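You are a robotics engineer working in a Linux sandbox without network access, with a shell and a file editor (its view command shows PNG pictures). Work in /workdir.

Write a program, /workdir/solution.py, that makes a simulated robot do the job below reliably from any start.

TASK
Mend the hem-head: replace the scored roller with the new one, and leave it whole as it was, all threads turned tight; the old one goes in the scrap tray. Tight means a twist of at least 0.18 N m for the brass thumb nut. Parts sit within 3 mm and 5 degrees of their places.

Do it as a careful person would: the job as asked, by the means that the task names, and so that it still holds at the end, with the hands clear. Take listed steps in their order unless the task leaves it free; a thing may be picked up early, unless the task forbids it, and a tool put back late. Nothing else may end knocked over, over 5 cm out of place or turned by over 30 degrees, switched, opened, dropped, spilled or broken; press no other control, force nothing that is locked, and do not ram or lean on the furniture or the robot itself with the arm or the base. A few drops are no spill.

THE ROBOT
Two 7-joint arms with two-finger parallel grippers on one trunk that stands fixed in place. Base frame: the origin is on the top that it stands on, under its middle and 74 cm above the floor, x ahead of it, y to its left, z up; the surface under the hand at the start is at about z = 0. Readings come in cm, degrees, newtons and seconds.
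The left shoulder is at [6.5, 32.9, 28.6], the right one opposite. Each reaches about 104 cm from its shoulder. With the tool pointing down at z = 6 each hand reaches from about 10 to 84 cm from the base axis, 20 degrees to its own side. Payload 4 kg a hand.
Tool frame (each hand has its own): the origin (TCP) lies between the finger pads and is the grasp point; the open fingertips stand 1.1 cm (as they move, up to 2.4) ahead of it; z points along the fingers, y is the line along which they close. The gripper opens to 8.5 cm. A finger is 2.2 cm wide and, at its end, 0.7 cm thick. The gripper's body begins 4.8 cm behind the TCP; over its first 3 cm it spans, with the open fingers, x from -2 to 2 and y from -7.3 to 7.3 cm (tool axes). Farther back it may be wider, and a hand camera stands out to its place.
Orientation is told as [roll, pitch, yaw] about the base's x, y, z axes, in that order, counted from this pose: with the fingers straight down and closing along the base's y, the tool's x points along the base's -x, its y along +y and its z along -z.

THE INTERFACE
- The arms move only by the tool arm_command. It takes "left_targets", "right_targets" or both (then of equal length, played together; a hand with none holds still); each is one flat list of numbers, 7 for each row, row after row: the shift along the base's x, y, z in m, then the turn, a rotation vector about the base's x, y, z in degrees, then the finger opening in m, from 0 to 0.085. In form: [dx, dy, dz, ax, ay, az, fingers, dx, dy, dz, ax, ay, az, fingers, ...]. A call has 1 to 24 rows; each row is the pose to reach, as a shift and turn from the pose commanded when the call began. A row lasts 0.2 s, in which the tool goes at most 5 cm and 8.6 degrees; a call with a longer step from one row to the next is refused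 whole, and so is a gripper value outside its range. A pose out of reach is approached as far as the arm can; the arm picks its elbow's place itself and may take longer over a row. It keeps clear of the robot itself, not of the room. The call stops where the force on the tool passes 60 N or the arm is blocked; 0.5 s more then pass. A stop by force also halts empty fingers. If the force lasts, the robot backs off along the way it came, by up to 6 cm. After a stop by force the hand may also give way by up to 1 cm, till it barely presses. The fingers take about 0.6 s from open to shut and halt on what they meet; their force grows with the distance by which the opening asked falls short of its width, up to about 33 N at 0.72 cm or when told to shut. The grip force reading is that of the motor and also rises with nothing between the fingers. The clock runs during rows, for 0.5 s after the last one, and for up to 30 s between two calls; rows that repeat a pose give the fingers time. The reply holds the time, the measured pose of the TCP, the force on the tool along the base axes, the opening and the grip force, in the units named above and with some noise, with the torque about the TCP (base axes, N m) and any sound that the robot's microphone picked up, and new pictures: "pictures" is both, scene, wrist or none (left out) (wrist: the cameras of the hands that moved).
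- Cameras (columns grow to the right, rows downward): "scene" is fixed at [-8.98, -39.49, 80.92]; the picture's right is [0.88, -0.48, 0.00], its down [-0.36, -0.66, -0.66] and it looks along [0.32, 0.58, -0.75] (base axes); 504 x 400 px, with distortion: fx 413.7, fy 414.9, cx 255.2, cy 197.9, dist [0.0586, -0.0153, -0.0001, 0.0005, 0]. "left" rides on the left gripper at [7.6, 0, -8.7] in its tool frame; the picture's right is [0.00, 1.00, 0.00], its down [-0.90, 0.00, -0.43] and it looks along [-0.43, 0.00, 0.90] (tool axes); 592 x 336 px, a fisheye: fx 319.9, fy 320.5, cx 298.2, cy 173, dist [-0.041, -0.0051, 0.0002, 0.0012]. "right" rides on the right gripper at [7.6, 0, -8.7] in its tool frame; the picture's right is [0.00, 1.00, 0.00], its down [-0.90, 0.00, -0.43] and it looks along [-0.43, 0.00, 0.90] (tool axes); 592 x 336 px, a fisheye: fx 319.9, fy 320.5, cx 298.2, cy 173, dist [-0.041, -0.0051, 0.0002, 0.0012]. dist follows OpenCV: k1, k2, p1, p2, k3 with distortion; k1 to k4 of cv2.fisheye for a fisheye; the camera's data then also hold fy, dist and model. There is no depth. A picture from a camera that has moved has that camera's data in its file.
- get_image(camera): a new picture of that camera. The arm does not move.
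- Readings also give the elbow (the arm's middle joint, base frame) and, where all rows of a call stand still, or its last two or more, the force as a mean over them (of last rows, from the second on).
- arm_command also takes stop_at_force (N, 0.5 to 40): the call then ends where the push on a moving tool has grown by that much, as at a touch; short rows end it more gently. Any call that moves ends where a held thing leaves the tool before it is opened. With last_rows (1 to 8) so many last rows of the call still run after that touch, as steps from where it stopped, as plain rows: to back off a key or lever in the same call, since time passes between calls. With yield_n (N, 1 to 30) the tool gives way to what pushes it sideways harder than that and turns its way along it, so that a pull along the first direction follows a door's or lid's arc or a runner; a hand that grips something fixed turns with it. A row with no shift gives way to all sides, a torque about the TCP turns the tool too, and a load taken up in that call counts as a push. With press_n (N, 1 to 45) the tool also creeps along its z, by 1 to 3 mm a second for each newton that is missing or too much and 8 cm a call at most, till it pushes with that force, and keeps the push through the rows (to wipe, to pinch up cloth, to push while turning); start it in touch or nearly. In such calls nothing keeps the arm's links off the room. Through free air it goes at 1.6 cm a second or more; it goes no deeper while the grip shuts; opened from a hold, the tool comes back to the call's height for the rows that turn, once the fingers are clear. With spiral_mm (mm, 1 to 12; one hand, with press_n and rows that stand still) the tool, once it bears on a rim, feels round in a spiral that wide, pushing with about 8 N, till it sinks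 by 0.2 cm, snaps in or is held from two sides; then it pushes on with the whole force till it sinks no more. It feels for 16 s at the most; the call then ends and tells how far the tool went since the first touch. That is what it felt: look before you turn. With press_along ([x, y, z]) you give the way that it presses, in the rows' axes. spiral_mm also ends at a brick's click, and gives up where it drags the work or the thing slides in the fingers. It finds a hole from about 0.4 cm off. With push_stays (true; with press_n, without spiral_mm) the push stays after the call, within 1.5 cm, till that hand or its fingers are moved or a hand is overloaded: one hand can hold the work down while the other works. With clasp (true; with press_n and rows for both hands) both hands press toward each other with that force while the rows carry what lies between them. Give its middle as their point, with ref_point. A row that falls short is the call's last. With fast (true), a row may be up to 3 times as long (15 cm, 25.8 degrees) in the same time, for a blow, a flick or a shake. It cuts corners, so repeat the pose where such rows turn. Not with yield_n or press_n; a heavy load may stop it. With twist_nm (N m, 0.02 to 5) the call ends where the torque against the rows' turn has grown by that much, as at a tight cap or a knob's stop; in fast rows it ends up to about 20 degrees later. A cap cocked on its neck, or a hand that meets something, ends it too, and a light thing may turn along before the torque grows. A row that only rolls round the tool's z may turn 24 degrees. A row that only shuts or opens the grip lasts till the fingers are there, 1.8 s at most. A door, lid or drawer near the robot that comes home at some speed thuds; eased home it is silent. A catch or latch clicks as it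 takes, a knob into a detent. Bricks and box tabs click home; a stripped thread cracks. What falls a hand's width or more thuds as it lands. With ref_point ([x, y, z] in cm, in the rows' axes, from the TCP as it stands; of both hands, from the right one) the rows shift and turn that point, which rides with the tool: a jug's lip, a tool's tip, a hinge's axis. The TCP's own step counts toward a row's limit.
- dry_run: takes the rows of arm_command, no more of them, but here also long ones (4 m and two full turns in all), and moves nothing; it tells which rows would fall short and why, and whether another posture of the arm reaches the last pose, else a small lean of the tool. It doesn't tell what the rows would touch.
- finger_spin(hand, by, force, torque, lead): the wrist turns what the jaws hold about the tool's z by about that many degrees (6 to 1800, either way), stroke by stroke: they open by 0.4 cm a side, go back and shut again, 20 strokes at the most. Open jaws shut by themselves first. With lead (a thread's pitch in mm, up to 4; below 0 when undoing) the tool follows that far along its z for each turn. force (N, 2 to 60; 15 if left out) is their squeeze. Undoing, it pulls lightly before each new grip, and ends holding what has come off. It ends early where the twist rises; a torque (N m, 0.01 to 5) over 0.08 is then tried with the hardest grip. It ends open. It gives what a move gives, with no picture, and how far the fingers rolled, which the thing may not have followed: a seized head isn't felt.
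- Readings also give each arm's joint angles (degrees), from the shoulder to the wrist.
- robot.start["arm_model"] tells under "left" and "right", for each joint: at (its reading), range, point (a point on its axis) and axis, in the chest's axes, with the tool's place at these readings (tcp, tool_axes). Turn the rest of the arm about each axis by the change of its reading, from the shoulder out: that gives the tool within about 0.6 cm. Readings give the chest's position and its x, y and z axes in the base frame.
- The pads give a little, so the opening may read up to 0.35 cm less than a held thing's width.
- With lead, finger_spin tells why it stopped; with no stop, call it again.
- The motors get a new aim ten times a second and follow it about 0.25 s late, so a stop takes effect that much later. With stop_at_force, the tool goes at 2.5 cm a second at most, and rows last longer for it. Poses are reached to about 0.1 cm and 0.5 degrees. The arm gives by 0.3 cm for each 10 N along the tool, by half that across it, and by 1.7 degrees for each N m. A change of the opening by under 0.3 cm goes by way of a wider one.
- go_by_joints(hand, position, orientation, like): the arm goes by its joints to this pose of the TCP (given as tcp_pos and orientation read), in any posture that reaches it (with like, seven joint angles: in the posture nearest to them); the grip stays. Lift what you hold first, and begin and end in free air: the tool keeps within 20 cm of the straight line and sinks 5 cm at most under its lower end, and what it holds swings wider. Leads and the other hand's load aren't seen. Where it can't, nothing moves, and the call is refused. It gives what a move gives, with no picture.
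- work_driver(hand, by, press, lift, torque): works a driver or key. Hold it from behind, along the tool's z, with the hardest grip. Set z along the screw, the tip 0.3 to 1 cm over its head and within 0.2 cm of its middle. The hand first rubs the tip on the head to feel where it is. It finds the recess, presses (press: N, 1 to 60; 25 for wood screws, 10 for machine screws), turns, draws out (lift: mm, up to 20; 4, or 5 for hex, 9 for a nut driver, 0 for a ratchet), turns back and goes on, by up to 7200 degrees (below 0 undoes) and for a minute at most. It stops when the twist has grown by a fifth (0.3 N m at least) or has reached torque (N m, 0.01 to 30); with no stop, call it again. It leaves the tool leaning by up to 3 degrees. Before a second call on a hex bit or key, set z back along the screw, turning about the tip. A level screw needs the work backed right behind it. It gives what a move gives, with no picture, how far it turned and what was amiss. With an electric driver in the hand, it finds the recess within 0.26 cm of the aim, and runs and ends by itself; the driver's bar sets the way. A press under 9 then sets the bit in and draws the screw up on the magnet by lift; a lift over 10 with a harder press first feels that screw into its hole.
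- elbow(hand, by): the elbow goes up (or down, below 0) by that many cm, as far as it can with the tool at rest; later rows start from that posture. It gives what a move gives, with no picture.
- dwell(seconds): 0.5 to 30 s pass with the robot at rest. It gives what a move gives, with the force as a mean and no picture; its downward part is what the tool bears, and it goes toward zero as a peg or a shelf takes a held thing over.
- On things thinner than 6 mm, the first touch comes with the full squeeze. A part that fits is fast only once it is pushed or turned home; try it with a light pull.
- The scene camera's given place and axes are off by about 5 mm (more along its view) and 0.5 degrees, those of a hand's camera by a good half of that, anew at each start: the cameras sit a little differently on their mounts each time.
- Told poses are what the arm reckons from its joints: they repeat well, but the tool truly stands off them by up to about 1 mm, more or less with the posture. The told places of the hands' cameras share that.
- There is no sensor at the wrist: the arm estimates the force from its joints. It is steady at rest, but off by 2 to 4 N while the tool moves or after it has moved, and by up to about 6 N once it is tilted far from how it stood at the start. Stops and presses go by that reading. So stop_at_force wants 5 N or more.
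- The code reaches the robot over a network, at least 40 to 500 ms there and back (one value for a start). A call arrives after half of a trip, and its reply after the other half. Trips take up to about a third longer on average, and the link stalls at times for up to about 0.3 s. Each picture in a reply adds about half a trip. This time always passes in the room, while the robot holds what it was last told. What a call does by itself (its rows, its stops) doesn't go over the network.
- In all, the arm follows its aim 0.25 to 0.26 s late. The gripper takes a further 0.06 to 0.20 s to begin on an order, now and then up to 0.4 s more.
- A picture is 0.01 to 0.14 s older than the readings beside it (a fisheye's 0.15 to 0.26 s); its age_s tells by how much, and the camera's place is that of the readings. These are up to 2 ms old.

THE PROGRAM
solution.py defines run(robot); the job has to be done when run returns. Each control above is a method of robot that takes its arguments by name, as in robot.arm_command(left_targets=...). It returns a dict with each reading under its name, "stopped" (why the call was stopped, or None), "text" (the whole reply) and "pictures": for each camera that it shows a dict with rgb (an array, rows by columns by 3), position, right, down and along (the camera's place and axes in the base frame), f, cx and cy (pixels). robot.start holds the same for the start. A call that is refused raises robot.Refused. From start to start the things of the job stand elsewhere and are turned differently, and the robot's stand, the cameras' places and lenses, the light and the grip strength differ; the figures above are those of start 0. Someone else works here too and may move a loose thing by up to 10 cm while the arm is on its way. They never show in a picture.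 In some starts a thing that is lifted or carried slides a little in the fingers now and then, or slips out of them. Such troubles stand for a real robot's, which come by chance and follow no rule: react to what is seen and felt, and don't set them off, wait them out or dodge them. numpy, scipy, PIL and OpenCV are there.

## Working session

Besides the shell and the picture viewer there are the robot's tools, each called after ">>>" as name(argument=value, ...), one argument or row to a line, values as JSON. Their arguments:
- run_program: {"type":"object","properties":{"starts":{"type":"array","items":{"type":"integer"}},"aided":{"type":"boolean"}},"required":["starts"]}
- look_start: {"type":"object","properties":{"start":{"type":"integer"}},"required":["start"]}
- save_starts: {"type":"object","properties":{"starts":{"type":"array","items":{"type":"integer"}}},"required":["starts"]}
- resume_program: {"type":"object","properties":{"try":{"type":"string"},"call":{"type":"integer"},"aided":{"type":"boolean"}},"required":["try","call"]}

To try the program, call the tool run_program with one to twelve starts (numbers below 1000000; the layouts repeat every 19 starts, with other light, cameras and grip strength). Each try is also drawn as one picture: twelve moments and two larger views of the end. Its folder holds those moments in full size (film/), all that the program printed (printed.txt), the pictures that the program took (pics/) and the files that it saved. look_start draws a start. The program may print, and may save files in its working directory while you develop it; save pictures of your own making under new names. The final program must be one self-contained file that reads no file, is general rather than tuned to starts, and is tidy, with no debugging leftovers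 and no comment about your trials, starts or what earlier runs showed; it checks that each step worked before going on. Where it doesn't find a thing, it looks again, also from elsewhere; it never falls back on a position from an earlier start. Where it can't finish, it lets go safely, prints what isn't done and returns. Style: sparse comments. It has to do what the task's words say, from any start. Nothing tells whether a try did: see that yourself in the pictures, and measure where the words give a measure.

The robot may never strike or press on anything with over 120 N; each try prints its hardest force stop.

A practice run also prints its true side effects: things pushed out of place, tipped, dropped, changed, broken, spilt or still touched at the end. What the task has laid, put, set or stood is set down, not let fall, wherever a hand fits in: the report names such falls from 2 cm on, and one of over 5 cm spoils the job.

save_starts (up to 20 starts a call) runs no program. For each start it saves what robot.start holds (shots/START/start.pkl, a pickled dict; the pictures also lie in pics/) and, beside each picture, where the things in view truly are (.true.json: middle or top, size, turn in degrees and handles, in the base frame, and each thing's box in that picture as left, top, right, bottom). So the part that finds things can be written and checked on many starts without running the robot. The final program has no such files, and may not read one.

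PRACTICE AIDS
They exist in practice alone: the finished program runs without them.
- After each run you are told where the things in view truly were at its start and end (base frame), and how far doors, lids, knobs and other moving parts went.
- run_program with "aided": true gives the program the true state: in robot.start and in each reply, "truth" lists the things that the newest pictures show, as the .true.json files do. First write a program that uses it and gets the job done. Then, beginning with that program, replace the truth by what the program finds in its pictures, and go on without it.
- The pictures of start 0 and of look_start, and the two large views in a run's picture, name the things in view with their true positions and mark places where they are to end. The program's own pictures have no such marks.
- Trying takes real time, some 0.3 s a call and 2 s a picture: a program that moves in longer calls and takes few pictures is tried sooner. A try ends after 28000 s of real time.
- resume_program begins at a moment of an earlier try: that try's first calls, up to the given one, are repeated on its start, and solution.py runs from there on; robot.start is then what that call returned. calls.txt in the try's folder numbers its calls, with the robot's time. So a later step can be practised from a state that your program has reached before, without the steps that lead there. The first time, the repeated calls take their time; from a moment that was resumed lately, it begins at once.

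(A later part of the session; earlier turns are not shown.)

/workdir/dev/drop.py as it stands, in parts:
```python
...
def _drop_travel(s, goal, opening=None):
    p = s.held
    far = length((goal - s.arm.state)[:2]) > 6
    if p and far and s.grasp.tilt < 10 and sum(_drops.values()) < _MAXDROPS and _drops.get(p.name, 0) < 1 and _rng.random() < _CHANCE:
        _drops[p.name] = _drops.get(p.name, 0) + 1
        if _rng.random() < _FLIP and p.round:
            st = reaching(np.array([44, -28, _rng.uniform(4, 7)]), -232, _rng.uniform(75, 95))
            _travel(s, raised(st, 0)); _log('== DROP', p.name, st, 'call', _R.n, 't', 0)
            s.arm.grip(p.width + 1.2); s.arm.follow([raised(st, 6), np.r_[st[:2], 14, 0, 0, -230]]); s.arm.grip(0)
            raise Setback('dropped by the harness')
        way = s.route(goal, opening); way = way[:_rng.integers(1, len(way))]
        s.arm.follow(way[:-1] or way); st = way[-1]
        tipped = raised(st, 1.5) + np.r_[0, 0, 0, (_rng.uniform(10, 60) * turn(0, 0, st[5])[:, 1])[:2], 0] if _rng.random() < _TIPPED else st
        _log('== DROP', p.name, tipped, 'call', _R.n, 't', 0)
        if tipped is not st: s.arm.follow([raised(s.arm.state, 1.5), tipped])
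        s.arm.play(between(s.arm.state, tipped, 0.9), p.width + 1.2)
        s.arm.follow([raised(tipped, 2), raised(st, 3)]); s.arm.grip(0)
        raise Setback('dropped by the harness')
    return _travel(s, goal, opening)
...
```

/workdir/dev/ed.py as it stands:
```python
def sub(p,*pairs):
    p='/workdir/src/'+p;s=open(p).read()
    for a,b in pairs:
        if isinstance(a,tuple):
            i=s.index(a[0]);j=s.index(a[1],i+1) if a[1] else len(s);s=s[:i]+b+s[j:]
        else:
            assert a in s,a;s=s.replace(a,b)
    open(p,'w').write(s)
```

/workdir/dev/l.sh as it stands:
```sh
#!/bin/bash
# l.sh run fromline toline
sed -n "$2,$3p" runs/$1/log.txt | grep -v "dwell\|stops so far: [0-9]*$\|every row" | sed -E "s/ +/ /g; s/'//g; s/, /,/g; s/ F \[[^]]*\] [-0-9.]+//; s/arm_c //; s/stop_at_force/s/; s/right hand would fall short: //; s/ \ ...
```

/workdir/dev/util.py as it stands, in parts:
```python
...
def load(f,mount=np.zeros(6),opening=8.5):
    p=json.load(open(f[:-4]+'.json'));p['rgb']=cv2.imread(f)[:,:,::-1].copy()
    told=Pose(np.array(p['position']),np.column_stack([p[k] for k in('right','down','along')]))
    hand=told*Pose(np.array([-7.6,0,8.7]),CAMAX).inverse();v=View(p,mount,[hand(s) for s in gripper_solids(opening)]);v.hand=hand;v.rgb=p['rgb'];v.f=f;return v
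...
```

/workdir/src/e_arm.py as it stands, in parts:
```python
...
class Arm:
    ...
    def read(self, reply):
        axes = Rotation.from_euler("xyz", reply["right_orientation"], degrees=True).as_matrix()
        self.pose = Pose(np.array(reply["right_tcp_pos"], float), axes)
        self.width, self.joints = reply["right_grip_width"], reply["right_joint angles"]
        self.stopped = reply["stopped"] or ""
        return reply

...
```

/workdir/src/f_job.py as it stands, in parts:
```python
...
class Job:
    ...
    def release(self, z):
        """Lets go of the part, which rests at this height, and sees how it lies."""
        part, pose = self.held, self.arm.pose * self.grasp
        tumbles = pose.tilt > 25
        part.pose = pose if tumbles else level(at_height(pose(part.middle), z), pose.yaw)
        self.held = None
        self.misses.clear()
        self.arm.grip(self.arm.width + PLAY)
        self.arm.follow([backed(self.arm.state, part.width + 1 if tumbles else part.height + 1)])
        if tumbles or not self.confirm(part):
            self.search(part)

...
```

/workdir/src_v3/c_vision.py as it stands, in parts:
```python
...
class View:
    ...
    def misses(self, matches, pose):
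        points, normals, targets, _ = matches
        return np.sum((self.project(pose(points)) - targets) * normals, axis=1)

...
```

>>> resume_program(
  try="030_start16",
  call=150,
  aided=true,
)

```text
start 16: the program ran to its end; ended at 524 s after 128 calls; force stops 0; side effects: none; picture: runs/034_start16/film.png
truly, at the start (base frame, cm): new roller middle [20.3, -4.1, 1.0], turned -143.0 degrees; bevelled pre-hem roller middle [19.0, 16.0, 9.0], turned -90.0 degrees; blue bearing bridge middle [19.0, 19.6, 10.6], turned -90.0 degrees; brass thumb nut middle [19.0, 16.0, 12.1], turned -90.0 degrees; brass thumb nut middle [19.0, 23.2, 12.1], turned -90.0 degrees; scored roller middle [19.0, 16.0, 5.9], turned -90.0 degrees; scrap tray top [11.0, -16.0, 0.4], turned -90.0 degrees; leaflet middle [41.7, 11.5, 13.3], turned -100.0 degrees
truly, at the end (base frame, cm): new roller middle [20.3, -4.3, 1.0], turned -143.0 degrees; bevelled pre-hem roller middle [19.0, 16.0, 9.0], turned -90.0 degrees; blue bearing bridge middle [19.0, 19.6, 10.6], turned -90.0 degrees; brass thumb nut middle [19.0, 16.0, 12.1], turned -90.0 degrees; brass thumb nut middle [19.0, 23.2, 12.1], turned 16.0 degrees; scored roller middle [19.0, 16.0, 5.9], turned -90.0 degrees; scrap tray top [11.0, -16.0, 0.4], turned -90.0 degrees; leaflet middle [42.8, 11.5, 13.3], turned -97.0 degrees; scrap tray middle [11.0, -16.0, 1.4], turned -90.0 degrees
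calls 138 t 523.8 cpu 4
```

```bash
cd /workdir && grep -B2 -A1 "^    ! " runs/033_start9/log.txt | grep -v "stops so far\|^--" | sed -E "s/ +/ /g; s/, /,/g; s/ F \[[^]]*\] [-0-9.]+//" | cut -c1-150 | tail -6; for r in 6 14 3 11; do echo "# $r"; grep -B3 "out of reach\|blocked" runs/030_start$r/log.txt | grep -v "stops so far: [0-9]*$\|^--\|dry" | sed -E "s/ +/ /g; s/, /,/g; s/ F \[[^]]*\] [-0-9.]+//; s/right hand out of reach,approached as far as the arm can://" | cut -c1-140; done; python3 - <<'E'
import pickle
for r in ('030_start9','030_start11','030_start16'):
    last=None;st=None
    for e in pickle.load(open(f'runs/{r}/events.pkl','rb')):
        if e[0]=='step': st=e[1:3]
        else:
            for t in e[2]:
                if t['name']=='leaflet' and 'centre' in t:
                    if last and last[1]!=t['centre']: print(r,last,e[1],t['centre'],st)
                    last=(e[1],t['centre'])
E
```

```text
 . 93 arm_c 970.1 [12.96,0.66,2.63] [-0.3,0.0,-134.8] w 2.61 36.1 j [75,35,-4,126,7,19,-40] 
 . 94 arm_c 972.5 [17.8,12.84,16.69] [0.1,0.4,-147.2] w 0.0 19.6 j [74,30,-3,94,2,56,-45] STOP
 ! 94 stopped in row 8 (right hand): the held thing left the tool; the commanded pose is now the measured one
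== recover call 94 t 972.5
# 6
 . 169 arm_c 323.0 [22.27,2.74,11.03] [-0.4,0.0,-122.5] w 2.99 31.9 j [73,27,11,113,-8,40,0] 
== DROP bridge [ 22.82 0. 10.13 46.03 -35.91 -127.96] call 169 t 0
 . 170 arm_c 325.2 [22.64,1.35,11.29] [1.5,30.8,-124.9] w 2.99 32.3 j [88,20,20,145,-11,-14,-4] 
 ! 170  row 7 (row 7: joint 4 at its end (1 is at the shoulder); short by 0.5 cm and 8.0 degrees)
# 14
 . choose [ 19.01 2. 2.73 0.04 -0.09 -155. ] (array([2.5]),array([5.5]))
 . 182 arm_c 381.3 [39.58,-20.21,8.08] [39.4,67.9,169.7] w 2.89 44.2 j [104,79,55,116,11,42,-112] 
 . 183 arm_c 383.7 [44.02,-27.97,6.49] [-26.0,89.2,102.4] w 2.89 43.7 j [100,98,54,115,16,37,-138] STOP
 ! 183 the right wrist leant on something,up to 36 N | stops so far: 1 | stopped in row 8 (right hand): the arm was blocked (hand on somethi
== search new roller call 363 t 672.9
 . 364 arm_c 675.0 [6.36,18.64,4.97] [0.1,0.2,-109.2] w 8.5 0.0 j [77,47,-21,90,21,46,-36] 
 . 376 dwell {'seconds': 0.5} 697.6 [6.35,18.67,12.03] [0.0,-0.1,-160.0] w 8.5 0.1 j [83,39,-10,87,8,54,-76] 
 . 378 arm_c 700.0 [6.47,18.65,11.97] [0.1,0.1,-112.7] w 8.5 0.1 j [75,41,-24,87,19,56,-37] 
# 3
 . 1 arm_c 2.9 [37.61,0.11,28.45] [0.0,0.0,0.1] w 8.53 0.0 j [77,-54,58,87,50,118,176] 
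 ! 1 left hand out of reach,approached as far as the arm can: row 10 (row 10: joint 6,7 at its end (1 is at the shoulder); short by 4.3 cm a
 lower gap -0.02
 . 126 arm_c 307.2 [17.21,2.29,2.54] [0.0,72.5,145.3] w 4.48 0.1 j [102,74,-3,81,41,93,-165] 
 . 127 arm_c 308.3 [14.54,4.15,3.46] [0.2,72.8,145.4] w 4.48 0.1 j [102,75,-7,75,42,100,-165] 
 ! 127  row 1 (row 1: the arm would meet the robot's body; short by 0.6 cm and 0.0 degrees)
 . 335 arm_c 728.4 [11.78,-12.77,11.77] [6.8,-10.0,-141.6] w 5.56 30.3 j [65,16,-10,133,3,43,-39] 
== DROP scored roller [ 11.11 -15.63 13.27 24.88 -40.88 -140. ] call 335 t 0
 . 336 arm_c 730.7 [11.51,-13.69,13.33] [6.8,9.7,-139.9] w 5.56 30.9 j [69,5,-24,145,26,33,-76] 
 ! 336  row 5 (row 5: joint 4 at its end (1 is at the shoulder); short by 0.3 cm and 6.0 degrees)
# 11
 . 1 arm_c 3.2 [37.21,-5.35,41.02] [0.0,0.0,0.1] w 8.53 0.1 j [78,-54,58,86,51,118,175] 
 ! 1 left hand out of reach,approached as far as the arm can: row 9 (row 9: joint 6,7 at its end (1 is at the shoulder); short by 0.5 cm and
 . 219 arm_c 447.4 [30.66,-26.12,8.18] [0.0,-0.3,-154.2] w 4.99 29.2 j [21,19,7,139,-6,22,17] 
== DROP bevelled roller [ 31.6 -28.79 9.69 12.45 -26.28 -154.64] call 219 t 0
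 . 220 arm_c 448.9 [30.98,-26.9,9.7] [0.1,8.5,-154.3] w 4.99 29.8 j [4,14,-8,145,0,13,14] 
 ! 220  row 3 (row 3: joint 4 at its end (1 is at the shoulder); short by 0.6 cm and 6.0 degrees)
030_start9 (164, [42.3, 25.7, 13.3]) 176 [43.5, 25.8, 13.3] (173, 'search')
030_start11 (403, [46.5, 11.5, 13.3]) 412 [46.9, 11.7, 13.3] (409, 'search')
030_start16 (36, [41.7, 11.5, 13.3]) 94 [42.0, 11.4, 13.3] (90, 'search')
030_start16 (109, [42.0, 11.4, 13.3]) 125 [42.4, 11.5, 13.3] (118, 'lay_aside')
030_start16 (144, [42.4, 11.5, 13.3]) 149 [42.7, 11.5, 13.3] (144, 'lay_aside')
```

```bash
cd /workdir && python3 - <<'E'
exec(open('dev/ed.py').read())
sub('f_job.py',
('''        self.held = None
        self.misses.clear()
''','''        self.held, self.lost = None, part if tumbles else None
        self.misses.clear()
'''))
E
sed -i 's/_rng.uniform(75, 95))/_rng.uniform(70, 84))/' dev/drop.py; dev/build.sh dev/drop.py
```

```text
1484 solution.py
```

>>> run_program(
  starts=[0,1,2,4,5,7,8,12,13,17],
  aided=true,
)

```text
start 0: the program ran to its end; ended at 934 s after 478 calls; force stops 0; side effects: none; picture: runs/035_start0/film.png
truly, at the start (base frame, cm): new roller middle [30.9, 8.0, 1.0], turned -179.0 degrees; bevelled pre-hem roller middle [19.0, 6.0, 9.0], turned -90.0 degrees; blue bearing bridge middle [19.0, 9.6, 10.6], turned -90.0 degrees; brass thumb nut middle [19.0, 6.0, 12.1], turned -90.0 degrees; brass thumb nut middle [19.0, 13.2, 12.1], turned -90.0 degrees; scored roller middle [19.0, 6.0, 5.9], turned -90.0 degrees; scrap tray top [13.3, -12.7, 0.4], turned -91.0 degrees; leaflet middle [49.3, 12.5, 13.3], turned -92.0 degrees; scrap tray middle [13.3, -12.7, 1.4], turned -91.0 degrees
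truly, at the end (base frame, cm): new roller middle [30.9, 8.0, 1.0], turned -179.0 degrees; bevelled pre-hem roller middle [19.0, 6.0, 9.0], turned -90.0 degrees; blue bearing bridge middle [27.1, -5.9, 0.6], turned 164.0 degrees; brass thumb nut middle [30.2, -0.7, 0.9], turned -110.0 degrees; brass thumb nut middle [25.5, -8.5, 0.9], turned -90.0 degrees; scored roller middle [19.0, 6.0, 5.9], turned -90.0 degrees; scrap tray top [13.3, -12.7, 0.4], turned -91.0 degrees; leaflet middle [49.3, 12.5, 13.3], turned -92.0 degrees; scrap tray middle [13.3, -12.7, 1.4], turned -91.0 degrees
Trying again: dropped by the harness.
Trying again: the fingers do not get round the bridge.
Trying again: the fingers do not get round the bridge.
Trying again: the fingers do not get round the bridge.
Trying again: the bridge was not found.
Trying again: the bridge was not found.
Trying again: the bridge was not found.
Trying again: the bridge was not found.
Not done: the fingers did not close on the bridge.
calls 478 t 934.2 cpu 151

start 1: the program ran to its end; ended at 1258 s after 655 calls; force stops 0; side effects: none; picture: runs/035_start1/film.png
truly, at the start (base frame, cm): new roller middle [32.5, 15.6, 1.0], turned 160.0 degrees; bevelled pre-hem roller middle [19.0, 16.0, 9.0], turned -90.0 degrees; blue bearing bridge middle [19.0, 19.6, 10.6], turned -90.0 degrees; brass thumb nut middle [19.0, 16.0, 12.1], turned -90.0 degrees; brass thumb nut middle [19.0, 23.2, 12.1], turned -90.0 degrees; scored roller middle [19.0, 16.0, 5.9], turned -90.0 degrees; scrap tray top [11.0, -16.0, 0.4], turned -90.0 degrees; leaflet middle [52.2, 20.0, 13.3], turned -90.0 degrees
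truly, at the end (base frame, cm): new roller middle [19.0, 16.0, 5.9], turned 160.0 degrees; bevelled pre-hem roller middle [19.0, 16.0, 9.0], turned -96.0 degrees; blue bearing bridge middle [19.0, 19.6, 10.6], turned -90.0 degrees; brass thumb nut middle [19.0, 16.0, 12.1], turned -58.0 degrees; brass thumb nut middle [19.0, 23.2, 12.1], turned 84.0 degrees; scored roller middle [10.8, -16.1, 1.4], turned -156.0 degrees; scrap tray top [11.0, -16.0, 0.4], turned -90.0 degrees; scrap tray middle [11.0, -16.0, 1.4], turned -90.0 degrees; leaflet middle [52.2, 20.0, 13.3], turned -90.0 degrees
Trying again: dropped by the harness.
Trying again: dropped by the harness.
Trying again: dropped by the harness.
Trying again: dropped by the harness.
calls 655 t 1258.2 cpu 84

start 2: the program ran to its end; ended at 1366 s after 737 calls; force stops 0; side effects: none; picture: runs/035_start2/film.png
truly, at the start (base frame, cm): new roller middle [24.1, -3.2, 1.0], turned -87.0 degrees; bevelled pre-hem roller middle [19.0, 16.0, 9.0], turned -90.0 degrees; blue bearing bridge middle [19.0, 19.6, 10.6], turned -90.0 degrees; brass thumb nut middle [19.0, 16.0, 12.1], turned -90.0 degrees; brass thumb nut middle [19.0, 23.2, 12.1], turned -90.0 degrees; scored roller middle [19.0, 16.0, 5.9], turned -90.0 degrees; scrap tray top [11.0, -16.0, 0.4], turned -90.0 degrees; leaflet middle [41.7, 25.1, 13.3], turned -104.0 degrees; scrap tray middle [11.0, -16.0, 1.4], turned -90.0 degrees
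truly, at the end (base frame, cm): new roller middle [19.0, 16.0, 5.9], turned -46.0 degrees; bevelled pre-hem roller middle [19.0, 16.0, 9.0], turned -31.0 degrees; blue bearing bridge middle [19.0, 19.6, 10.6], turned -91.0 degrees; brass thumb nut middle [19.0, 16.0, 12.1], turned 113.0 degrees; brass thumb nut middle [19.0, 23.2, 12.1], turned 179.0 degrees; scored roller middle [12.4, -15.3, 1.4], turned 107.0 degrees; scrap tray top [10.9, -16.2, 0.4], turned -90.0 degrees; scrap tray middle [10.9, -16.2, 1.4], turned -90.0 degrees; leaflet middle [41.7, 25.1, 13.3], turned -104.0 degrees
Trying again: dropped by the harness.
Trying again: the part left the fingers.
Trying again: dropped by the harness.
Trying again: dropped by the harness.
Trying again: the new roller is not where it should be.
Trying again: dropped by the harness.
Trying again: dropped by the harness.
calls 737 t 1366.4 cpu 103

start 4: the program ran to its end; ended at 380 s after 180 calls; force stops 0; side effects: none; picture: runs/035_start4/film.png
truly, at the start (base frame, cm): new roller middle [5.8, 14.2, 1.0], turned 132.0 degrees; bevelled pre-hem roller middle [19.0, 26.0, 9.0], turned -90.0 degrees; blue bearing bridge middle [19.0, 29.6, 10.6], turned -90.0 degrees; brass thumb nut middle [19.0, 26.0, 12.1], turned -90.0 degrees; brass thumb nut middle [19.0, 33.2, 12.1], turned -90.0 degrees; scored roller middle [19.0, 26.0, 5.9], turned -90.0 degrees; scrap tray top [17.0, -0.3, 0.4], turned 58.0 degrees; leaflet middle [44.1, 31.3, 13.3], turned -85.0 degrees; scrap tray middle [17.0, -0.3, 1.4], turned 58.0 degrees
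truly, at the end (base frame, cm): new roller middle [5.8, 14.2, 1.0], turned 132.0 degrees; bevelled pre-hem roller middle [19.0, 26.0, 9.0], turned -90.0 degrees; blue bearing bridge middle [19.0, 29.6, 10.6], turned -90.0 degrees; brass thumb nut middle [19.0, 26.0, 12.1], turned -90.0 degrees; brass thumb nut middle [19.0, 33.2, 12.8], turned -105.0 degrees; scored roller middle [19.0, 26.0, 5.9], turned -90.0 degrees; scrap tray top [17.0, -0.3, 0.4], turned 58.0 degrees; leaflet middle [44.1, 31.3, 13.3], turned -85.0 degrees
Trying again: dropped by the harness.
Trying again: the post nut was not found.
solution.py", line 1340, in recover
    self.search(self.lost)
    ~~~~~~~~~~~^^^^^^^^^^^
  File "solution.py", line 1428, in f
    r = g(s, *a, **k)
  File "solution.py", line 1023, in search
    quality, flat = max((bench.find([view], part) for view in views), key=first)
                    ~~~^^^^^^^^^^^^^^^^^^^^^^^^^^^^^^^^^^^^^^^^^^^^^^^^^^^^^^^^^
ValueError: max() iterable argument is empty

calls 180 t 379.5 cpu 15

start 5: the program ran to its end; ended at 1299 s after 721 calls; force stops 0; side effects: none; picture: runs/035_start5/film.png
truly, at the start (base frame, cm): new roller middle [10.7, -1.6, 1.0], turned -69.0 degrees; bevelled pre-hem roller middle [19.0, 16.0, 9.0], turned -90.0 degrees; blue bearing bridge middle [19.0, 19.6, 10.6], turned -90.0 degrees; brass thumb nut middle [19.0, 16.0, 12.1], turned -90.0 degrees; brass thumb nut middle [19.0, 23.2, 12.1], turned -90.0 degrees; scored roller middle [19.0, 16.0, 5.9], turned -90.0 degrees; scrap tray top [11.0, -16.0, 0.4], turned -90.0 degrees; leaflet middle [50.6, 11.0, 13.3], turned -87.0 degrees
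truly, at the end (base frame, cm): new roller middle [19.0, 16.0, 5.9], turned -142.0 degrees; bevelled pre-hem roller middle [19.0, 16.0, 9.0], turned -80.0 degrees; blue bearing bridge middle [19.0, 19.6, 10.6], turned -90.0 degrees; brass thumb nut middle [19.0, 16.0, 12.1], turned -136.0 degrees; brass thumb nut middle [19.0, 23.2, 12.1], turned -50.0 degrees; scored roller middle [10.9, -16.1, 1.4], turned -153.0 degrees; scrap tray top [11.0, -16.0, 0.4], turned -90.0 degrees; leaflet middle [50.6, 11.0, 13.3], turned -87.0 degrees; scrap tray middle [11.0, -16.0, 1.4], turned -90.0 degrees
Trying again: dropped by the harness.
Trying again: the fingers do not get round the post nut.
Trying again: dropped by the harness.
Trying again: the part left the fingers.
Trying again: dropped by the harness.
Trying again: dropped by the harness.
Trying again: the part left the fingers.
calls 721 t 1298.6 cpu 140

start 7: the program ran to its end; ended at 7365 s after 3555 calls; force stops 0; side effects: none; picture: runs/035_start7/film.png
truly, at the start (base frame, cm): new roller middle [26.1, -3.0, 1.0], turned -168.0 degrees; bevelled pre-hem roller middle [19.0, 16.0, 9.0], turned -90.0 degrees; blue bearing bridge middle [19.0, 19.6, 10.6], turned -90.0 degrees; brass thumb nut middle [19.0, 16.0, 12.1], turned -90.0 degrees; brass thumb nut middle [19.0, 23.2, 12.1], turned -90.0 degrees; scored roller middle [19.0, 16.0, 5.9], turned -90.0 degrees; scrap tray top [11.0, -16.0, 0.4], turned -90.0 degrees; leaflet middle [45.7, 15.0, 13.3], turned -94.0 degrees; scrap tray middle [11.0, -16.0, 1.4], turned -90.0 degrees
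truly, at the end (base frame, cm): new roller middle [19.0, 16.0, 5.9], turned 115.0 degrees; bronze spacer middle [19.0, 16.0, 7.5], turned 46.0 degrees; bevelled pre-hem roller middle [37.2, -27.3, 0.9], turned -168.0 degrees; blue bearing bridge middle [24.6, -15.2, 0.6], turned -151.0 degrees; brass thumb nut middle [18.5, 1.7, 1.2], turned -103.0 degrees; brass thumb nut middle [37.0, -32.0, 0.9], turned 8.0 degrees; scored roller middle [10.9, -16.1, 1.4], turned -156.0 degrees; scrap tray top [11.0, -16.0, 0.4], turned -90.0 degrees; leaflet middle [45.8, 15.0, 13.3], turned -95.0 degrees; scrap tray middle [11.0, -16.0, 1.4], turned -90.0 degrees
Trying again: dropped by the harness.
Trying again: dropped by the harness.
Trying again: the fingers do not get round the bridge.
Trying again: the fingers do not get round the bridge.
Trying again: dropped by the harness.
Trying again: dropped by the harness.
Trying again: dropped by the harness.
Trying again: the spacer is not where it should be.
Trying again: the bevelled roller could not be turned upright.
Trying again: the bevelled roller could not be turned upright.
Trying again: the bevelled roller could not be turned upright.
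Trying again: the bevelled roller could not be turned upright.
Trying again: the bevelled roller could not be turned upright.
Trying again: the bevelled roller could not be turned upright.
Trying again: the bevelled roller could not be turned upright.
Trying again: the bevelled roller could not be turned upright.
Not done: the bevelled roller could not be turned upright.
calls 3555 t 7365.3 cpu 1262

start 8: the program ran to its end; ended at 1496 s after 778 calls; force stops 0; side effects: none; picture: runs/035_start8/film.png
truly, at the start (base frame, cm): new roller middle [26.5, 2.3, 1.0], turned 51.0 degrees; bevelled pre-hem roller middle [19.0, 16.0, 9.0], turned -90.0 degrees; blue bearing bridge middle [19.0, 19.6, 10.6], turned -90.0 degrees; brass thumb nut middle [19.0, 16.0, 12.1], turned -90.0 degrees; brass thumb nut middle [19.0, 23.2, 12.1], turned -90.0 degrees; scored roller middle [19.0, 16.0, 5.9], turned -90.0 degrees; scrap tray top [11.0, -16.0, 0.4], turned -90.0 degrees; leaflet middle [45.8, 17.8, 13.3], turned -100.0 degrees; scrap tray middle [11.0, -16.0, 1.4], turned -90.0 degrees
truly, at the end (base frame, cm): new roller middle [19.0, 16.0, 5.9], turned 91.0 degrees; bevelled pre-hem roller middle [19.0, 16.0, 9.0], turned -99.0 degrees; blue bearing bridge middle [19.0, 19.6, 10.6], turned -90.0 degrees; brass thumb nut middle [19.0, 16.0, 12.1], turned -127.0 degrees; brass thumb nut middle [19.0, 23.2, 12.1], turned -125.0 degrees; scored roller middle [11.1, -16.0, 1.4], turned 86.0 degrees; scrap tray top [11.0, -16.0, 0.4], turned -90.0 degrees; scrap tray middle [11.0, -16.0, 1.4], turned -90.0 degrees; leaflet middle [45.8, 17.8, 13.3], turned -100.0 degrees
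Trying again: the part left the fingers.
Trying again: a pose is out of reach.
Trying again: dropped by the harness.
Trying again: the part left the fingers.
Trying again: the part left the fingers.
Trying again: dropped by the harness.
Trying again: dropped by the harness.
Trying again: dropped by the harness.
Trying again: the part left the fingers.
calls 778 t 1496.0 cpu 129

start 12: the program ran to its end; ended at 2243 s after 1027 calls; force stops 87, the hardest at 62 N; side effects: none; picture: runs/035_start12/film.png
truly, at the start (base frame, cm): new roller middle [15.4, 6.2, 1.0], turned -122.0 degrees; bevelled pre-hem roller middle [19.0, 16.0, 9.0], turned -90.0 degrees; blue bearing bridge middle [19.0, 19.6, 10.6], turned -90.0 degrees; brass thumb nut middle [19.0, 16.0, 12.1], turned -90.0 degrees; brass thumb nut middle [19.0, 23.2, 12.1], turned -90.0 degrees; scored roller middle [19.0, 16.0, 5.9], turned -90.0 degrees; scrap tray top [20.2, -11.7, 0.4], turned -116.0 degrees; leaflet middle [51.6, 16.2, 13.3], turned -89.0 degrees
truly, at the end (base frame, cm): new roller middle [19.0, 16.0, 5.9], turned -124.0 degrees; bronze spacer middle [19.0, 16.0, 7.5], turned -101.0 degrees; bevelled pre-hem roller middle [61.3, -21.9, 0.9], turned 116.0 degrees; blue bearing bridge middle [33.6, 0.1, 0.6], turned -139.0 degrees; brass thumb nut middle [32.0, 10.0, 0.9], turned 163.0 degrees; brass thumb nut middle [23.6, 2.5, 0.9], turned -108.0 degrees; scored roller middle [20.3, -11.8, 1.4], turned -109.0 degrees; scrap tray top [20.2, -11.7, 0.4], turned -116.0 degrees; scrap tray middle [20.2, -11.7, 1.4], turned -116.0 degrees; leaflet middle [51.6, 16.2, 13.3], turned -89.0 degrees
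Trying again: dropped by the harness.
Trying again: dropped by the harness.
Trying again: dropped by the harness.
Trying again: dropped by the harness.
Trying again: dropped by the harness.
Trying again: the part left the fingers.
Trying again: the part left the fingers.
Trying again: the bevelled roller was not found.
Trying again: the bevelled roller was not found.
Trying again: the bevelled roller was not found.
Trying again: the bevelled roller was not found.
Trying again: the bevelled roller was not found.
Trying again: the bevelled roller was not found.
Trying again: the bevelled roller was not found.
Not done: the bevelled roller was not found.
calls 1027 t 2242.8 cpu 170

start 13: the program ran to its end; ended at 1365 s after 684 calls; force stops 0; side effects: none; picture: runs/035_start13/film.png
truly, at the start (base frame, cm): new roller middle [29.9, 17.4, 1.0], turned 58.0 degrees; bevelled pre-hem roller middle [19.0, 21.0, 9.0], turned -90.0 degrees; blue bearing bridge middle [19.0, 24.6, 10.6], turned -90.0 degrees; brass thumb nut middle [19.0, 21.0, 12.1], turned -90.0 degrees; brass thumb nut middle [19.0, 28.2, 12.1], turned -90.0 degrees; scored roller middle [19.0, 21.0, 5.9], turned -90.0 degrees; scrap tray top [23.2, 1.3, 0.4], turned 143.0 degrees; leaflet middle [48.7, 31.1, 13.3], turned -79.0 degrees; scrap tray middle [23.2, 1.3, 1.4], turned 143.0 degrees
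truly, at the end (base frame, cm): new roller middle [19.0, 21.0, 5.9], turned 159.0 degrees; bevelled pre-hem roller middle [19.0, 21.0, 9.0], turned -19.0 degrees; blue bearing bridge middle [19.0, 24.6, 10.6], turned -90.0 degrees; brass thumb nut middle [19.0, 21.0, 12.1], turned -97.0 degrees; brass thumb nut middle [19.0, 28.2, 12.1], turned -130.0 degrees; scored roller middle [23.3, 1.3, 1.4], turned 160.0 degrees; scrap tray top [23.4, 1.0, 0.4], turned 142.0 degrees; scrap tray middle [23.4, 1.0, 1.4], turned 142.0 degrees
Trying again: dropped by the harness.
Trying again: the part left the fingers.
Trying again: dropped by the harness.
Trying again: dropped by the harness.
Trying again: dropped by the harness.
Trying again: dropped by the harness.
calls 684 t 1364.7 cpu 100

start 17: the program ran to its end; ended at 1538 s after 701 calls; force stops 0; side effects: none; picture: runs/035_start17/film.png
truly, at the start (base frame, cm): new roller middle [17.3, 2.4, 1.0], turned 139.0 degrees; bevelled pre-hem roller middle [19.0, 16.0, 9.0], turned -90.0 degrees; blue bearing bridge middle [19.0, 19.6, 10.6], turned -90.0 degrees; brass thumb nut middle [19.0, 16.0, 12.1], turned -90.0 degrees; brass thumb nut middle [19.0, 23.2, 12.1], turned -90.0 degrees; scored roller middle [19.0, 16.0, 5.9], turned -90.0 degrees; scrap tray top [11.0, -16.0, 0.4], turned -90.0 degrees; leaflet middle [46.5, 3.3, 13.3], turned -89.0 degrees
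truly, at the end (base frame, cm): new roller middle [18.9, 16.0, 5.9], turned 139.0 degrees; bevelled pre-hem roller middle [19.0, 16.0, 9.0], turned 46.0 degrees; blue bearing bridge middle [19.0, 19.7, 10.6], turned -90.0 degrees; brass thumb nut middle [19.0, 16.0, 12.1], turned -149.0 degrees; brass thumb nut middle [19.0, 23.2, 12.1], turned -118.0 degrees; scored roller middle [10.4, -16.9, 1.4], turned -150.0 degrees; scrap tray top [11.0, -16.0, 0.4], turned -90.0 degrees; leaflet middle [48.7, 3.2, 13.3], turned -94.0 degrees; scrap tray middle [11.0, -16.0, 1.4], turned -90.0 degrees
Trying again: dropped by the harness.
Trying again: dropped by the harness.
Trying again: dropped by the harness.
Trying again: dropped by the harness.
Trying again: dropped by the harness.
calls 701 t 1537.5 cpu 114
```

```bash
cd /workdir; sed -i 's/s\/ \\(1 is at the shoulder\\)\/\//s\/ \\(1 is at the shoulder\\)\/\/; s\/right hand out of reach,approached as far as the arm can:\/OOR\//' dev/l.sh; n=$(grep -n "== DROP" runs/035_start4/log.txt | head -1 | cut -d: -f1); dev/l.sh 035_start4 $n 160 | head -36; echo; n=$(grep -n "stops so far: 1" runs/035_start12/log.txt | head -1 | cut -d: -f1); dev/l.sh 035_start12 $((n-14)) $((n+16))
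```

```text
== DROP post nut [ 18.95 33.21 16.86 0. 0. -150. ] call 85 t 0
 . 86 195.9 [18.96,33.18,16.92] [0.0,0.0,-149.8] w 4.2 0.1 j [83,59,17,36,-14,86,-44] 
 . 87 197.1 [18.93,33.21,19.9] [0.0,0.0,-149.8] w 4.2 0.2 j [83,59,17,31,-14,92,-44] 
 . 88 198.4 [18.93,33.21,19.87] [0.1,0.0,-149.8] w 0.0 23.9 j [83,59,17,30,-14,92,-44] 
== recover call 88 t 198.4
 . 89 199.8 [18.93,33.21,19.87] [0.1,0.0,-149.8] w 1.48 0.1 j [83,59,17,30,-14,92,-44] 
== search post nut call 89 t 199.8
 . 90 202.5 [18.93,33.26,19.85] [-0.4,1.3,-118.5] w 8.52 0.1 j [82,57,11,34,-10,88,-14] STOP
 ! 90 stops so far: 1 | stopped in row 7 (left hand): the arm was blocked (arm near the other arm); the commanded pose is now the measured one
 . 91 204.6 [18.97,33.22,19.87] [-0.2,0.1,-150.0] w 8.52 0.1 j [82,59,16,31,-13,91,-45] 
 . 92 206.2 [18.89,33.19,20.04] [-2.5,1.6,-160.0] w 8.52 0.0 j [84,55,17,39,-14,84,-53] 
 . 95 211.2 [18.88,33.2,19.99] [-1.9,-2.4,119.3] w 8.52 0.0 j [88,56,29,39,-24,86,-130] 
 . 96 214.6 [18.86,33.23,20.0] [-2.7,1.6,-160.0] w 8.52 0.1 j [84,55,17,39,-14,84,-54] 
 . 97 219.6 [28.04,9.93,24.38] [0.6,0.0,-9.9] w 8.52 0.0 j [51,28,-18,84,9,69,100] 
 . 98 220.7 [28.02,9.98,33.03] [0.6,0.1,-10.0] w 8.52 0.0 j [51,25,-19,72,8,84,101] 
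 . 101 226.1 [38.05,-26.02,33.01] [0.1,0.1,-30.0] w 8.52 0.1 j [10,3,-2,99,0,78,138] 
 . 104 230.6 [32.01,-3.92,33.01] [0.0,0.0,-90.0] w 8.52 0.1 j [61,11,16,90,-3,79,45] 
 . 107 235.8 [36.01,-12.02,32.93] [0.0,-0.2,-179.9] w 8.52 0.0 j [62,8,32,94,-4,79,-29] 
 . 108 elbow {by: 20} 236.8 [36.04,-12.03,32.92] [0.0,-0.2,-179.9] w 8.52 0.0 j [62,8,32,94,-4,79,-29] 
 . 111 241.6 [24.99,14.03,32.94] [0.1,-0.1,-180.0] w 8.52 0.0 j [80,28,23,67,-10,87,-60] 
 . 114 246.4 [24.02,21.92,33.03] [0.2,-0.3,-100.0] w 8.52 0.0 j [74,39,6,46,-3,95,10] 
 find 116 post nut 0.5 [20.54 56.38 1.2 ] [0. 0. 0.] err [ 1.54 23.18 -10.7 ] true [19.0,33.2,12.8] tilt 0 yaw -105.0
 find 116 post nut 0.0
 find 116 post nut 0.0
 find 116 post nut 0.72 [ 8.53 51.16 0. ] [0. 0. 0.] err [-10.47 17.96 -11.9 ] true [19.0,33.2,12.8] tilt 0 yaw -105.0
 find 116 post nut 0.56 [13.97 40.65 1.2 ] [0. 0. 0.] err [ -5.03 7.45 -10.7 ] true [19.0,33.2,12.8] tilt 0 yaw -105.0
 find 116 post nut 0.48 [16.39 34.4 1.2 ] [0. 0. 0.] err [ -2.61 1.2 -10.7 ] true [19.0,33.2,12.8] tilt 0 yaw -105.0
 . 117 251.8 [19.35,30.74,20.0] [-0.2,9.8,-92.5] w 8.52 0.0 j [78,45,3,60,-4,66,12] 
 . 118 254.3 [24.03,21.83,33.03] [0.0,-0.1,-100.1] w 8.52 0.0 j [74,39,6,46,-4,95,10] 
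 . 119 256.5 [19.26,30.89,19.93] [-4.5,8.9,-118.5] w 8.52 0.0 j [82,45,10,60,-10,66,-10] 
 . 120 259.1 [24.1,21.76,33.03] [-0.1,0.0,-100.0] w 8.52 0.1 j [74,39,5,47,-3,95,10] 
 . 121 262.0 [18.05,33.31,19.94] [-11.3,5.0,-157.0] w 8.52 0.1 j [86,46,16,58,-16,65,-46] 
 . 122 265.4 [24.08,21.69,33.07] [0.1,-0.2,-99.4] w 8.52 0.1 j [74,39,5,47,-3,95,11] 
 . 123 271.3 [14.28,57.24,19.95] [17.4,48.0,-71.2] w 8.52 0.0 j [74,65,-33,45,50,28,-10] 
 . 124 275.6 [24.08,21.7,33.03] [-0.1,-0.3,-99.5] w 8.52 0.1 j [57,44,-40,45,27,98,-4] 
 . 125 280.9 [14.02,58.17,20.05] [-46.8,24.5,-162.8] w 8.52 0.2 j [70,71,-55,43,77,35,-91] 

== recover call 485 t 1005.6
 . 486 1007.1 [47.54,-24.49,14.75] [53.1,-8.3,-140.5] w 1.47 0.1 j [63,40,24,115,51,51,-41] 
== search bevelled roller call 486 t 1007.1
 . 487 1012.7 [47.56,-24.46,20.0] [0.3,0.3,-75.0] w 8.51 0.1 j [-12,26,-33,99,16,59,79] 
 . 488 elbow {by: 20} 1014.2 [47.53,-24.45,19.96] [0.2,0.3,-75.0] w 8.51 0.0 j [-5,24,-23,100,10,58,84] 
 . 491 1019.8 [47.5,-24.43,19.93] [0.2,0.5,-160.0] w 8.51 0.1 j [9,22,-3,100,2,57,7] 
 . 494 1025.3 [47.48,-24.53,19.93] [0.2,0.1,114.9] w 8.51 0.0 j [23,22,16,100,-7,58,-70] 
 fallen 496 bevelled roller 0.67 [ 61.41 -22. 0.9 ] T 0 err [ 0.11 -0.1 0. ] true [61.3,-21.9,0.9] tilt 0 yaw 116.0
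 . 497 1039.3 [57.75,-22.09,36.88] [1.6,-0.8,114.2] w 8.27 0.1 j [19,33,17,51,-9,99,-72] 
 . 500 1042.8 [57.94,-21.99,37.81] [-1.0,-0.6,117.1] w 8.4 0.2 j [19,31,16,52,-9,97,-69] STOP
 ! 500 stops so far: 1,the hardest at 60 N | stopped in row 3 (right hand): the force on the tool passed its limit at 60 N (the readings are from afte
 . 501 1044.2 [57.83,-22.0,36.98] [-0.1,-0.9,114.7] w 8.4 0.0 j [19,31,16,53,-9,97,-71] 
 ! 501 stops so far: 1,the hardest at 60 N
 . 502 1048.6 [58.95,-23.25,39.97] [2.8,7.9,-131.2] w 8.4 0.1 j [4,26,-8,56,1,90,37] STOP
 ! 502 stops so far: 2,the hardest at 60 N | stopped in row 18 (right hand): the force on the tool passed its limit at 60 N (the readings are from aft
 . 503 1050.0 [59.02,-23.05,39.51] [3.4,7.3,-131.2] w 8.4 0.1 j [5,26,-8,57,2,89,37] STOP
 ! 503 stops so far: 3,the hardest at 60 N | stopped in row 3 (right hand): the force on the tool passed its limit at 60 N (the readings are from afte
 . 504 1054.7 [28.0,10.04,33.15] [-0.3,-1.0,-10.0] w 8.4 0.0 j [40,29,-40,70,19,87,92] 
 ! 504 stops so far: 3,the hardest at 60 N
 . 505 elbow {by: 20} 1056.1 [28.02,10.02,33.17] [-0.3,-1.0,-10.1] w 8.4 0.0 j [44,28,-34,71,16,86,94] 
 ! 506 stops so far: 3,the hardest at 60 N
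 . 508 1061.9 [37.95,-25.99,33.16] [-0.2,-0.4,-30.1] w 8.4 0.1 j [-3,3,-17,99,1,78,136] 
 ! 508 stops so far: 3,the hardest at 60 N
 ! 509 stops so far: 3,the hardest at 60 N
 . 511 1067.1 [31.97,-3.94,33.08] [-0.4,-0.4,-90.1] w 8.4 0.1 j [54,11,7,89,-2,80,44] 
```

```bash
cd /workdir && dev/l.sh 035_start4 1 4; for r in runs/0{21,22,26,30,35}*; do echo -n "$(grep -m1 ' 2 go_by' $r/log.txt | sed -E 's/.* j //; s/ //g') "; done | tr ' ' '\n' | sort | uniq -c | sort -rn | head -8; tail -32 runs/035_start4/log.txt | grep "^    !" | tail -2 | cut -c1-200; grep -v "^      \.\|stops so far" runs/035_start7/log.txt | sed -E "s/ +/ /g" | awk '/refit bevelled/{p=1} p' | cut -c1-125 | head -34
```

```text
 . 1 3.2 [37.44,3.88,28.48] [0.0,0.0,0.0] w 8.52 0.0 j [-44,20,41,72,-13,92,-98] 
 . 2 go_by {position: [21.0,75.0,38.0],orientation: [0,0,0],like: [-70.3461759419467,18.27416599251742,-0.0,70.95353810349864,0.0,90.77229590398393,-1
== survey call 2 t 6.6
 . 3 8.4 [27.97,10.01,33.01] [-0.1,-0.2,-10.1] w 8.52 0.0 j [62,24,-2,72,1,84,106] 
     11 [-68,18,4,71,-1,91,-108]
     11 [-68,18,3,71,-1,91,-109]
      6 [-69,18,3,71,-1,91,-109]
      4 [-69,18,2,71,-1,91,-109]
      4 [-68,18,4,71,-1,91,-109]
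      3 [-69,18,2,71,0,91,-109]
      2 [-67,18,5,71,-1,91,-108]
      1 [-72,18,-2,71,0,90,-110]
    ! 179 right hand out of reach, approached as far as the arm can: row 1 (row 1: the arm would meet the other arm; short by 1.4 cm and 0.0 degrees) | hardest press of base, trunk or arm so far: 55 N
    ! 180 hardest press of base, trunk or arm so far: 55 N | stops so far: 2
== refit bevelled roller call 545 t 995.2
 choose [ 48.68 -28.78 2.49 -12.31 15.76 -142. ] (array([8.5]), array([3.5]))
 confirm 551 0.73 [ 48.32 -29.06 1.8 ] [-180. 0. -172.] err [-0.08 -0.16 0. ] true [48.4, -28.9, 0.9] tilt 180 yaw 179.0
== lay_aside bevelled roller call 552 t 1007.8
 choose [ 32.96 -21.76 2.99 -55.92 -46.92 -230. ] (array([6.1]), array([2.]))
 lower gap 0.74
== search bevelled roller call 563 t 1027.7
 fallen 572 bevelled roller 0.76 [ 37.1 -27.41 0.9 ] T 180 err [ 0. -0.11 0. ] true [37.1, -27.3, 0.9] tilt 180 yaw 82.0
 fallen 581 bevelled roller 0.74 [ 37.1 -27.38 0.9 ] T 180 err [ 0. -0.08 0. ] true [37.1, -27.3, 0.9] tilt 180 yaw 82.0
 choose [ 37.07 -27.05 2.49 -19.87 -2.29 -83.42] (array([2.83]), array([4.61]))
 confirm 587 0.64 [ 37.11 -27.51 1.8 ] [-180. 0. 171.6] err [ 0.01 -0.21 0. ] true [37.1, -27.3, 0.9] tilt 180 yaw 82.0
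== lay_aside bevelled roller call 588 t 1083.7
 choose [ 32.94 -21.74 2.97 -55.92 -46.92 -230. ] (array([6.1]), array([2.]))
 lower gap 0.78
== search bevelled roller call 599 t 1104.1
 fallen 608 bevelled roller 0.76 [ 36.85 -26.05 0.9 ] T 180 err [ 0.05 -0.05 0. ] true [36.8, -26.0, 0.9] tilt 180 yaw -66.0
 fallen 617 bevelled roller 0.77 [ 36.84 -26.03 0.9 ] T 180 err [ 0.04 -0.03 0. ] true [36.8, -26.0, 0.9] tilt 180 yaw -66.0
 choose [ 36.66 -25.57 2.51 -27.97 -10.85 -68.81] (array([2.92]), array([2.92]))
 confirm 623 0.58 [ 36.92 -26.25 1.8 ] [-180. 0. 171.2] err [ 0.12 -0.25 0. ] true [36.8, -26.0, 0.9] tilt 180 yaw -66.0
== lay_aside bevelled roller call 624 t 1157.8
 choose [ 32.87 -21.66 3. -55.92 -46.92 -230. ] (array([6.1]), array([2.]))
 lower gap 0.73
== search bevelled roller call 636 t 1179.0
 fallen 645 bevelled roller 0.77 [ 37.48 -27.6 0.9 ] T 180 err [-0.02 -0.1 0. ] true [37.5, -27.5, 0.9] tilt 180 yaw 122.0
 fallen 654 bevelled roller 0.76 [ 37.49 -27.59 0.9 ] T 180 err [-0.01 -0.09 0. ] true [37.5, -27.5, 0.9] tilt 180 yaw 122.0
 choose [ 37.56 -27.43 2.4 -9.14 4.07 -114. ] (array([2.5]), array([6.58]))
 confirm 659 0.68 [ 37.46 -27.68 1.8 ] [-180. 0. 171.] err [-0.04 -0.18 0. ] true [37.5, -27.5, 0.9] tilt 180 yaw 122.0
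== lay_aside bevelled roller call 660 t 1227.5
 choose [ 45.05 -24.87 2.91 -55.92 -46.92 -230. ] (array([4.03]), array([1.]))
 lower gap -0.16
== search bevelled roller call 671 t 1249.7
 fallen 681 bevelled roller 0.77 [ 48.06 -29.25 0.9 ] T 180 err [ 0.06 -0.05 0. ] true [48.0, -29.2, 0.9] tilt 180 yaw 7.0
 fallen 690 bevelled roller 0.73 [ 48.03 -29.25 0.9 ] T 180 err [ 0.03 -0.05 0. ] true [48.0, -29.2, 0.9] tilt 180 yaw 7.0
 choose [ 48.3 -29.03 2.49 -12.59 15.54 -140.98] (array([7.91]), array([4.]))
```

```bash
cd /workdir && grep -v "^      \.\|stops so far" runs/035_start0/log.txt | sed -E "s/ +/ /g" | awk '/DROP/{p=1} p' | grep -v "find \|recover" | cut -c1-125 | head -44
```

```text
== DROP bridge [ 24.26 -3.4 13.76 17.32 -10.96 -122.62] call 168 t 0
 ! 170 heard: thud
== search bridge call 173 t 343.1
 fallen 183 bridge 0.84 [26.7 -3.25 0.6 ] T 0 err [-0. 0.05 0. ] true [26.7, -3.3, 0.6] tilt 180 yaw 164.0
 fallen 192 bridge 0.87 [26.67 -3.24 0.64] T 2 err [-0.03 0.06 0.04] true [26.7, -3.3, 0.6] tilt 180 yaw 164.0
== lay_aside bridge call 192 t 371.9
 . choose [ 26.67 -3.24 2.54 0. 0. -196.04] (array([-1.12]), array([5.5]))
== lay_aside bridge call 197 t 383.9
== drag bridge call 197 t 383.9
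 . choose [ 26.67 -3.24 3.74 0. 0. -110. ] (array([1.]), array([4.74]))
== search bridge call 203 t 395.2
 fallen 212 bridge 0.84 [30.23 -4.07 0.6 ] T 0 err [0.03 0.03 0. ] true [30.2, -4.1, 0.6] tilt 180 yaw 164.0
 fallen 222 bridge 0.85 [30.2 -4.05 0.6 ] T 0 err [0. 0.05 0. ] true [30.2, -4.1, 0.6] tilt 180 yaw 164.0
 . choose [ 30.2 -4.05 2.58 0. 0. -196.26] (array([-1.41]), array([2.]))
== lay_aside bridge call 227 t 438.2
 choose [ 30.2 -4.05 2.58 0. 0. -16.26] (array([-1.41]), array([3.35]))
== lay_aside bridge call 233 t 448.5
== drag bridge call 233 t 448.5
 . choose [ 30.2 -4.05 3.63 0. 0. -125. ] (array([0.5]), array([4.74]))
== search bridge call 239 t 460.3
 fallen 248 bridge 0.38 [27.24 -5.01 1.5 ] T 90 err [0.14 0.89 0.9 ] true [27.1, -5.9, 0.6] tilt 180 yaw 164.0
 fallen 258 bridge 0.1 [29.67 -9.1 5.2 ] T 90 err [ 2.57 -3.2 4.6 ] true [27.1, -5.9, 0.6] tilt 180 yaw 164.0
 ! 288 right hand out of reach, approached as far as the arm can: row 4 (row 4: the arm would meet the robot's body; short by
 fallen 287 bridge 0.0 [18.95 9.57 10.6 ] T 0 err [-8.15 15.47 10. ] true [27.1, -5.9, 0.6] tilt 180 yaw 164.0
== search bridge call 290 t 564.3
 ! 291 right hand out of reach, approached as far as the arm can: row 3 (row 3: the arm would meet the robot's body; short by
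 ! 293 right hand out of reach, approached as far as the arm can: row 4 (row 4: the arm would meet the robot's body; short by
 ! 295 right hand out of reach, approached as far as the arm can: row 4 (row 4: the arm would meet the robot's body; short by
 ! 297 right hand out of reach, approached as far as the arm can: row 4 (row 4: the arm would meet the robot's body; short by
 ! 299 right hand out of reach, approached as far as the arm can: row 3 (row 3: the arm would meet the robot's body; short by
 ! 301 right hand out of reach, approached as far as the arm can: row 3 (row 3: the arm would meet the robot's body; short by
 ! 303 right hand out of reach, approached as far as the arm can: row 4 (row 4: the arm would meet the robot's body; short by
 fallen 321 bridge 0.47 [27.31 -5.03 1.5 ] T 90 err [0.21 0.87 0.9 ] true [27.1, -5.9, 0.6] tilt 180 yaw 164.0
 fallen 331 bridge 0.31 [28.36 -5.78 2.57] T 35 err [1.26 0.12 1.97] true [27.1, -5.9, 0.6] tilt 180 yaw 164.0
== search bridge call 332 t 644.1
 fallen 341 bridge 0.38 [27.25 -5.01 1.5 ] T 90 err [0.15 0.89 0.9 ] true [27.1, -5.9, 0.6] tilt 180 yaw 164.0
 fallen 351 bridge 0.31 [27.85 -5.53 3.24] T 34 err [0.75 0.37 2.64] true [27.1, -5.9, 0.6] tilt 180 yaw 164.0
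 ! 381 right hand out of reach, approached as far as the arm can: row 5 (row 5: the arm would meet the robot's body; short by
 fallen 380 bridge 0.0 [18.95 9.57 10.6 ] T 0 err [-8.15 15.47 10. ] true [27.1, -5.9, 0.6] tilt 180 yaw 164.0
== search bridge call 383 t 749.8
 ! 384 right hand out of reach, approached as far as the arm can: row 4 (row 4: the arm would meet the robot's body; short by
 ! 386 right hand out of reach, approached as far as the arm can: row 4 (row 4: the arm would meet the robot's body; short by
 ! 388 right hand out of reach, approached as far as the arm can: row 3 (row 3: the arm would meet the robot's body; short by
 ! 390 right hand out of reach, approached as far as the arm can: row 4 (row 4: the arm would meet the robot's body; short by
```

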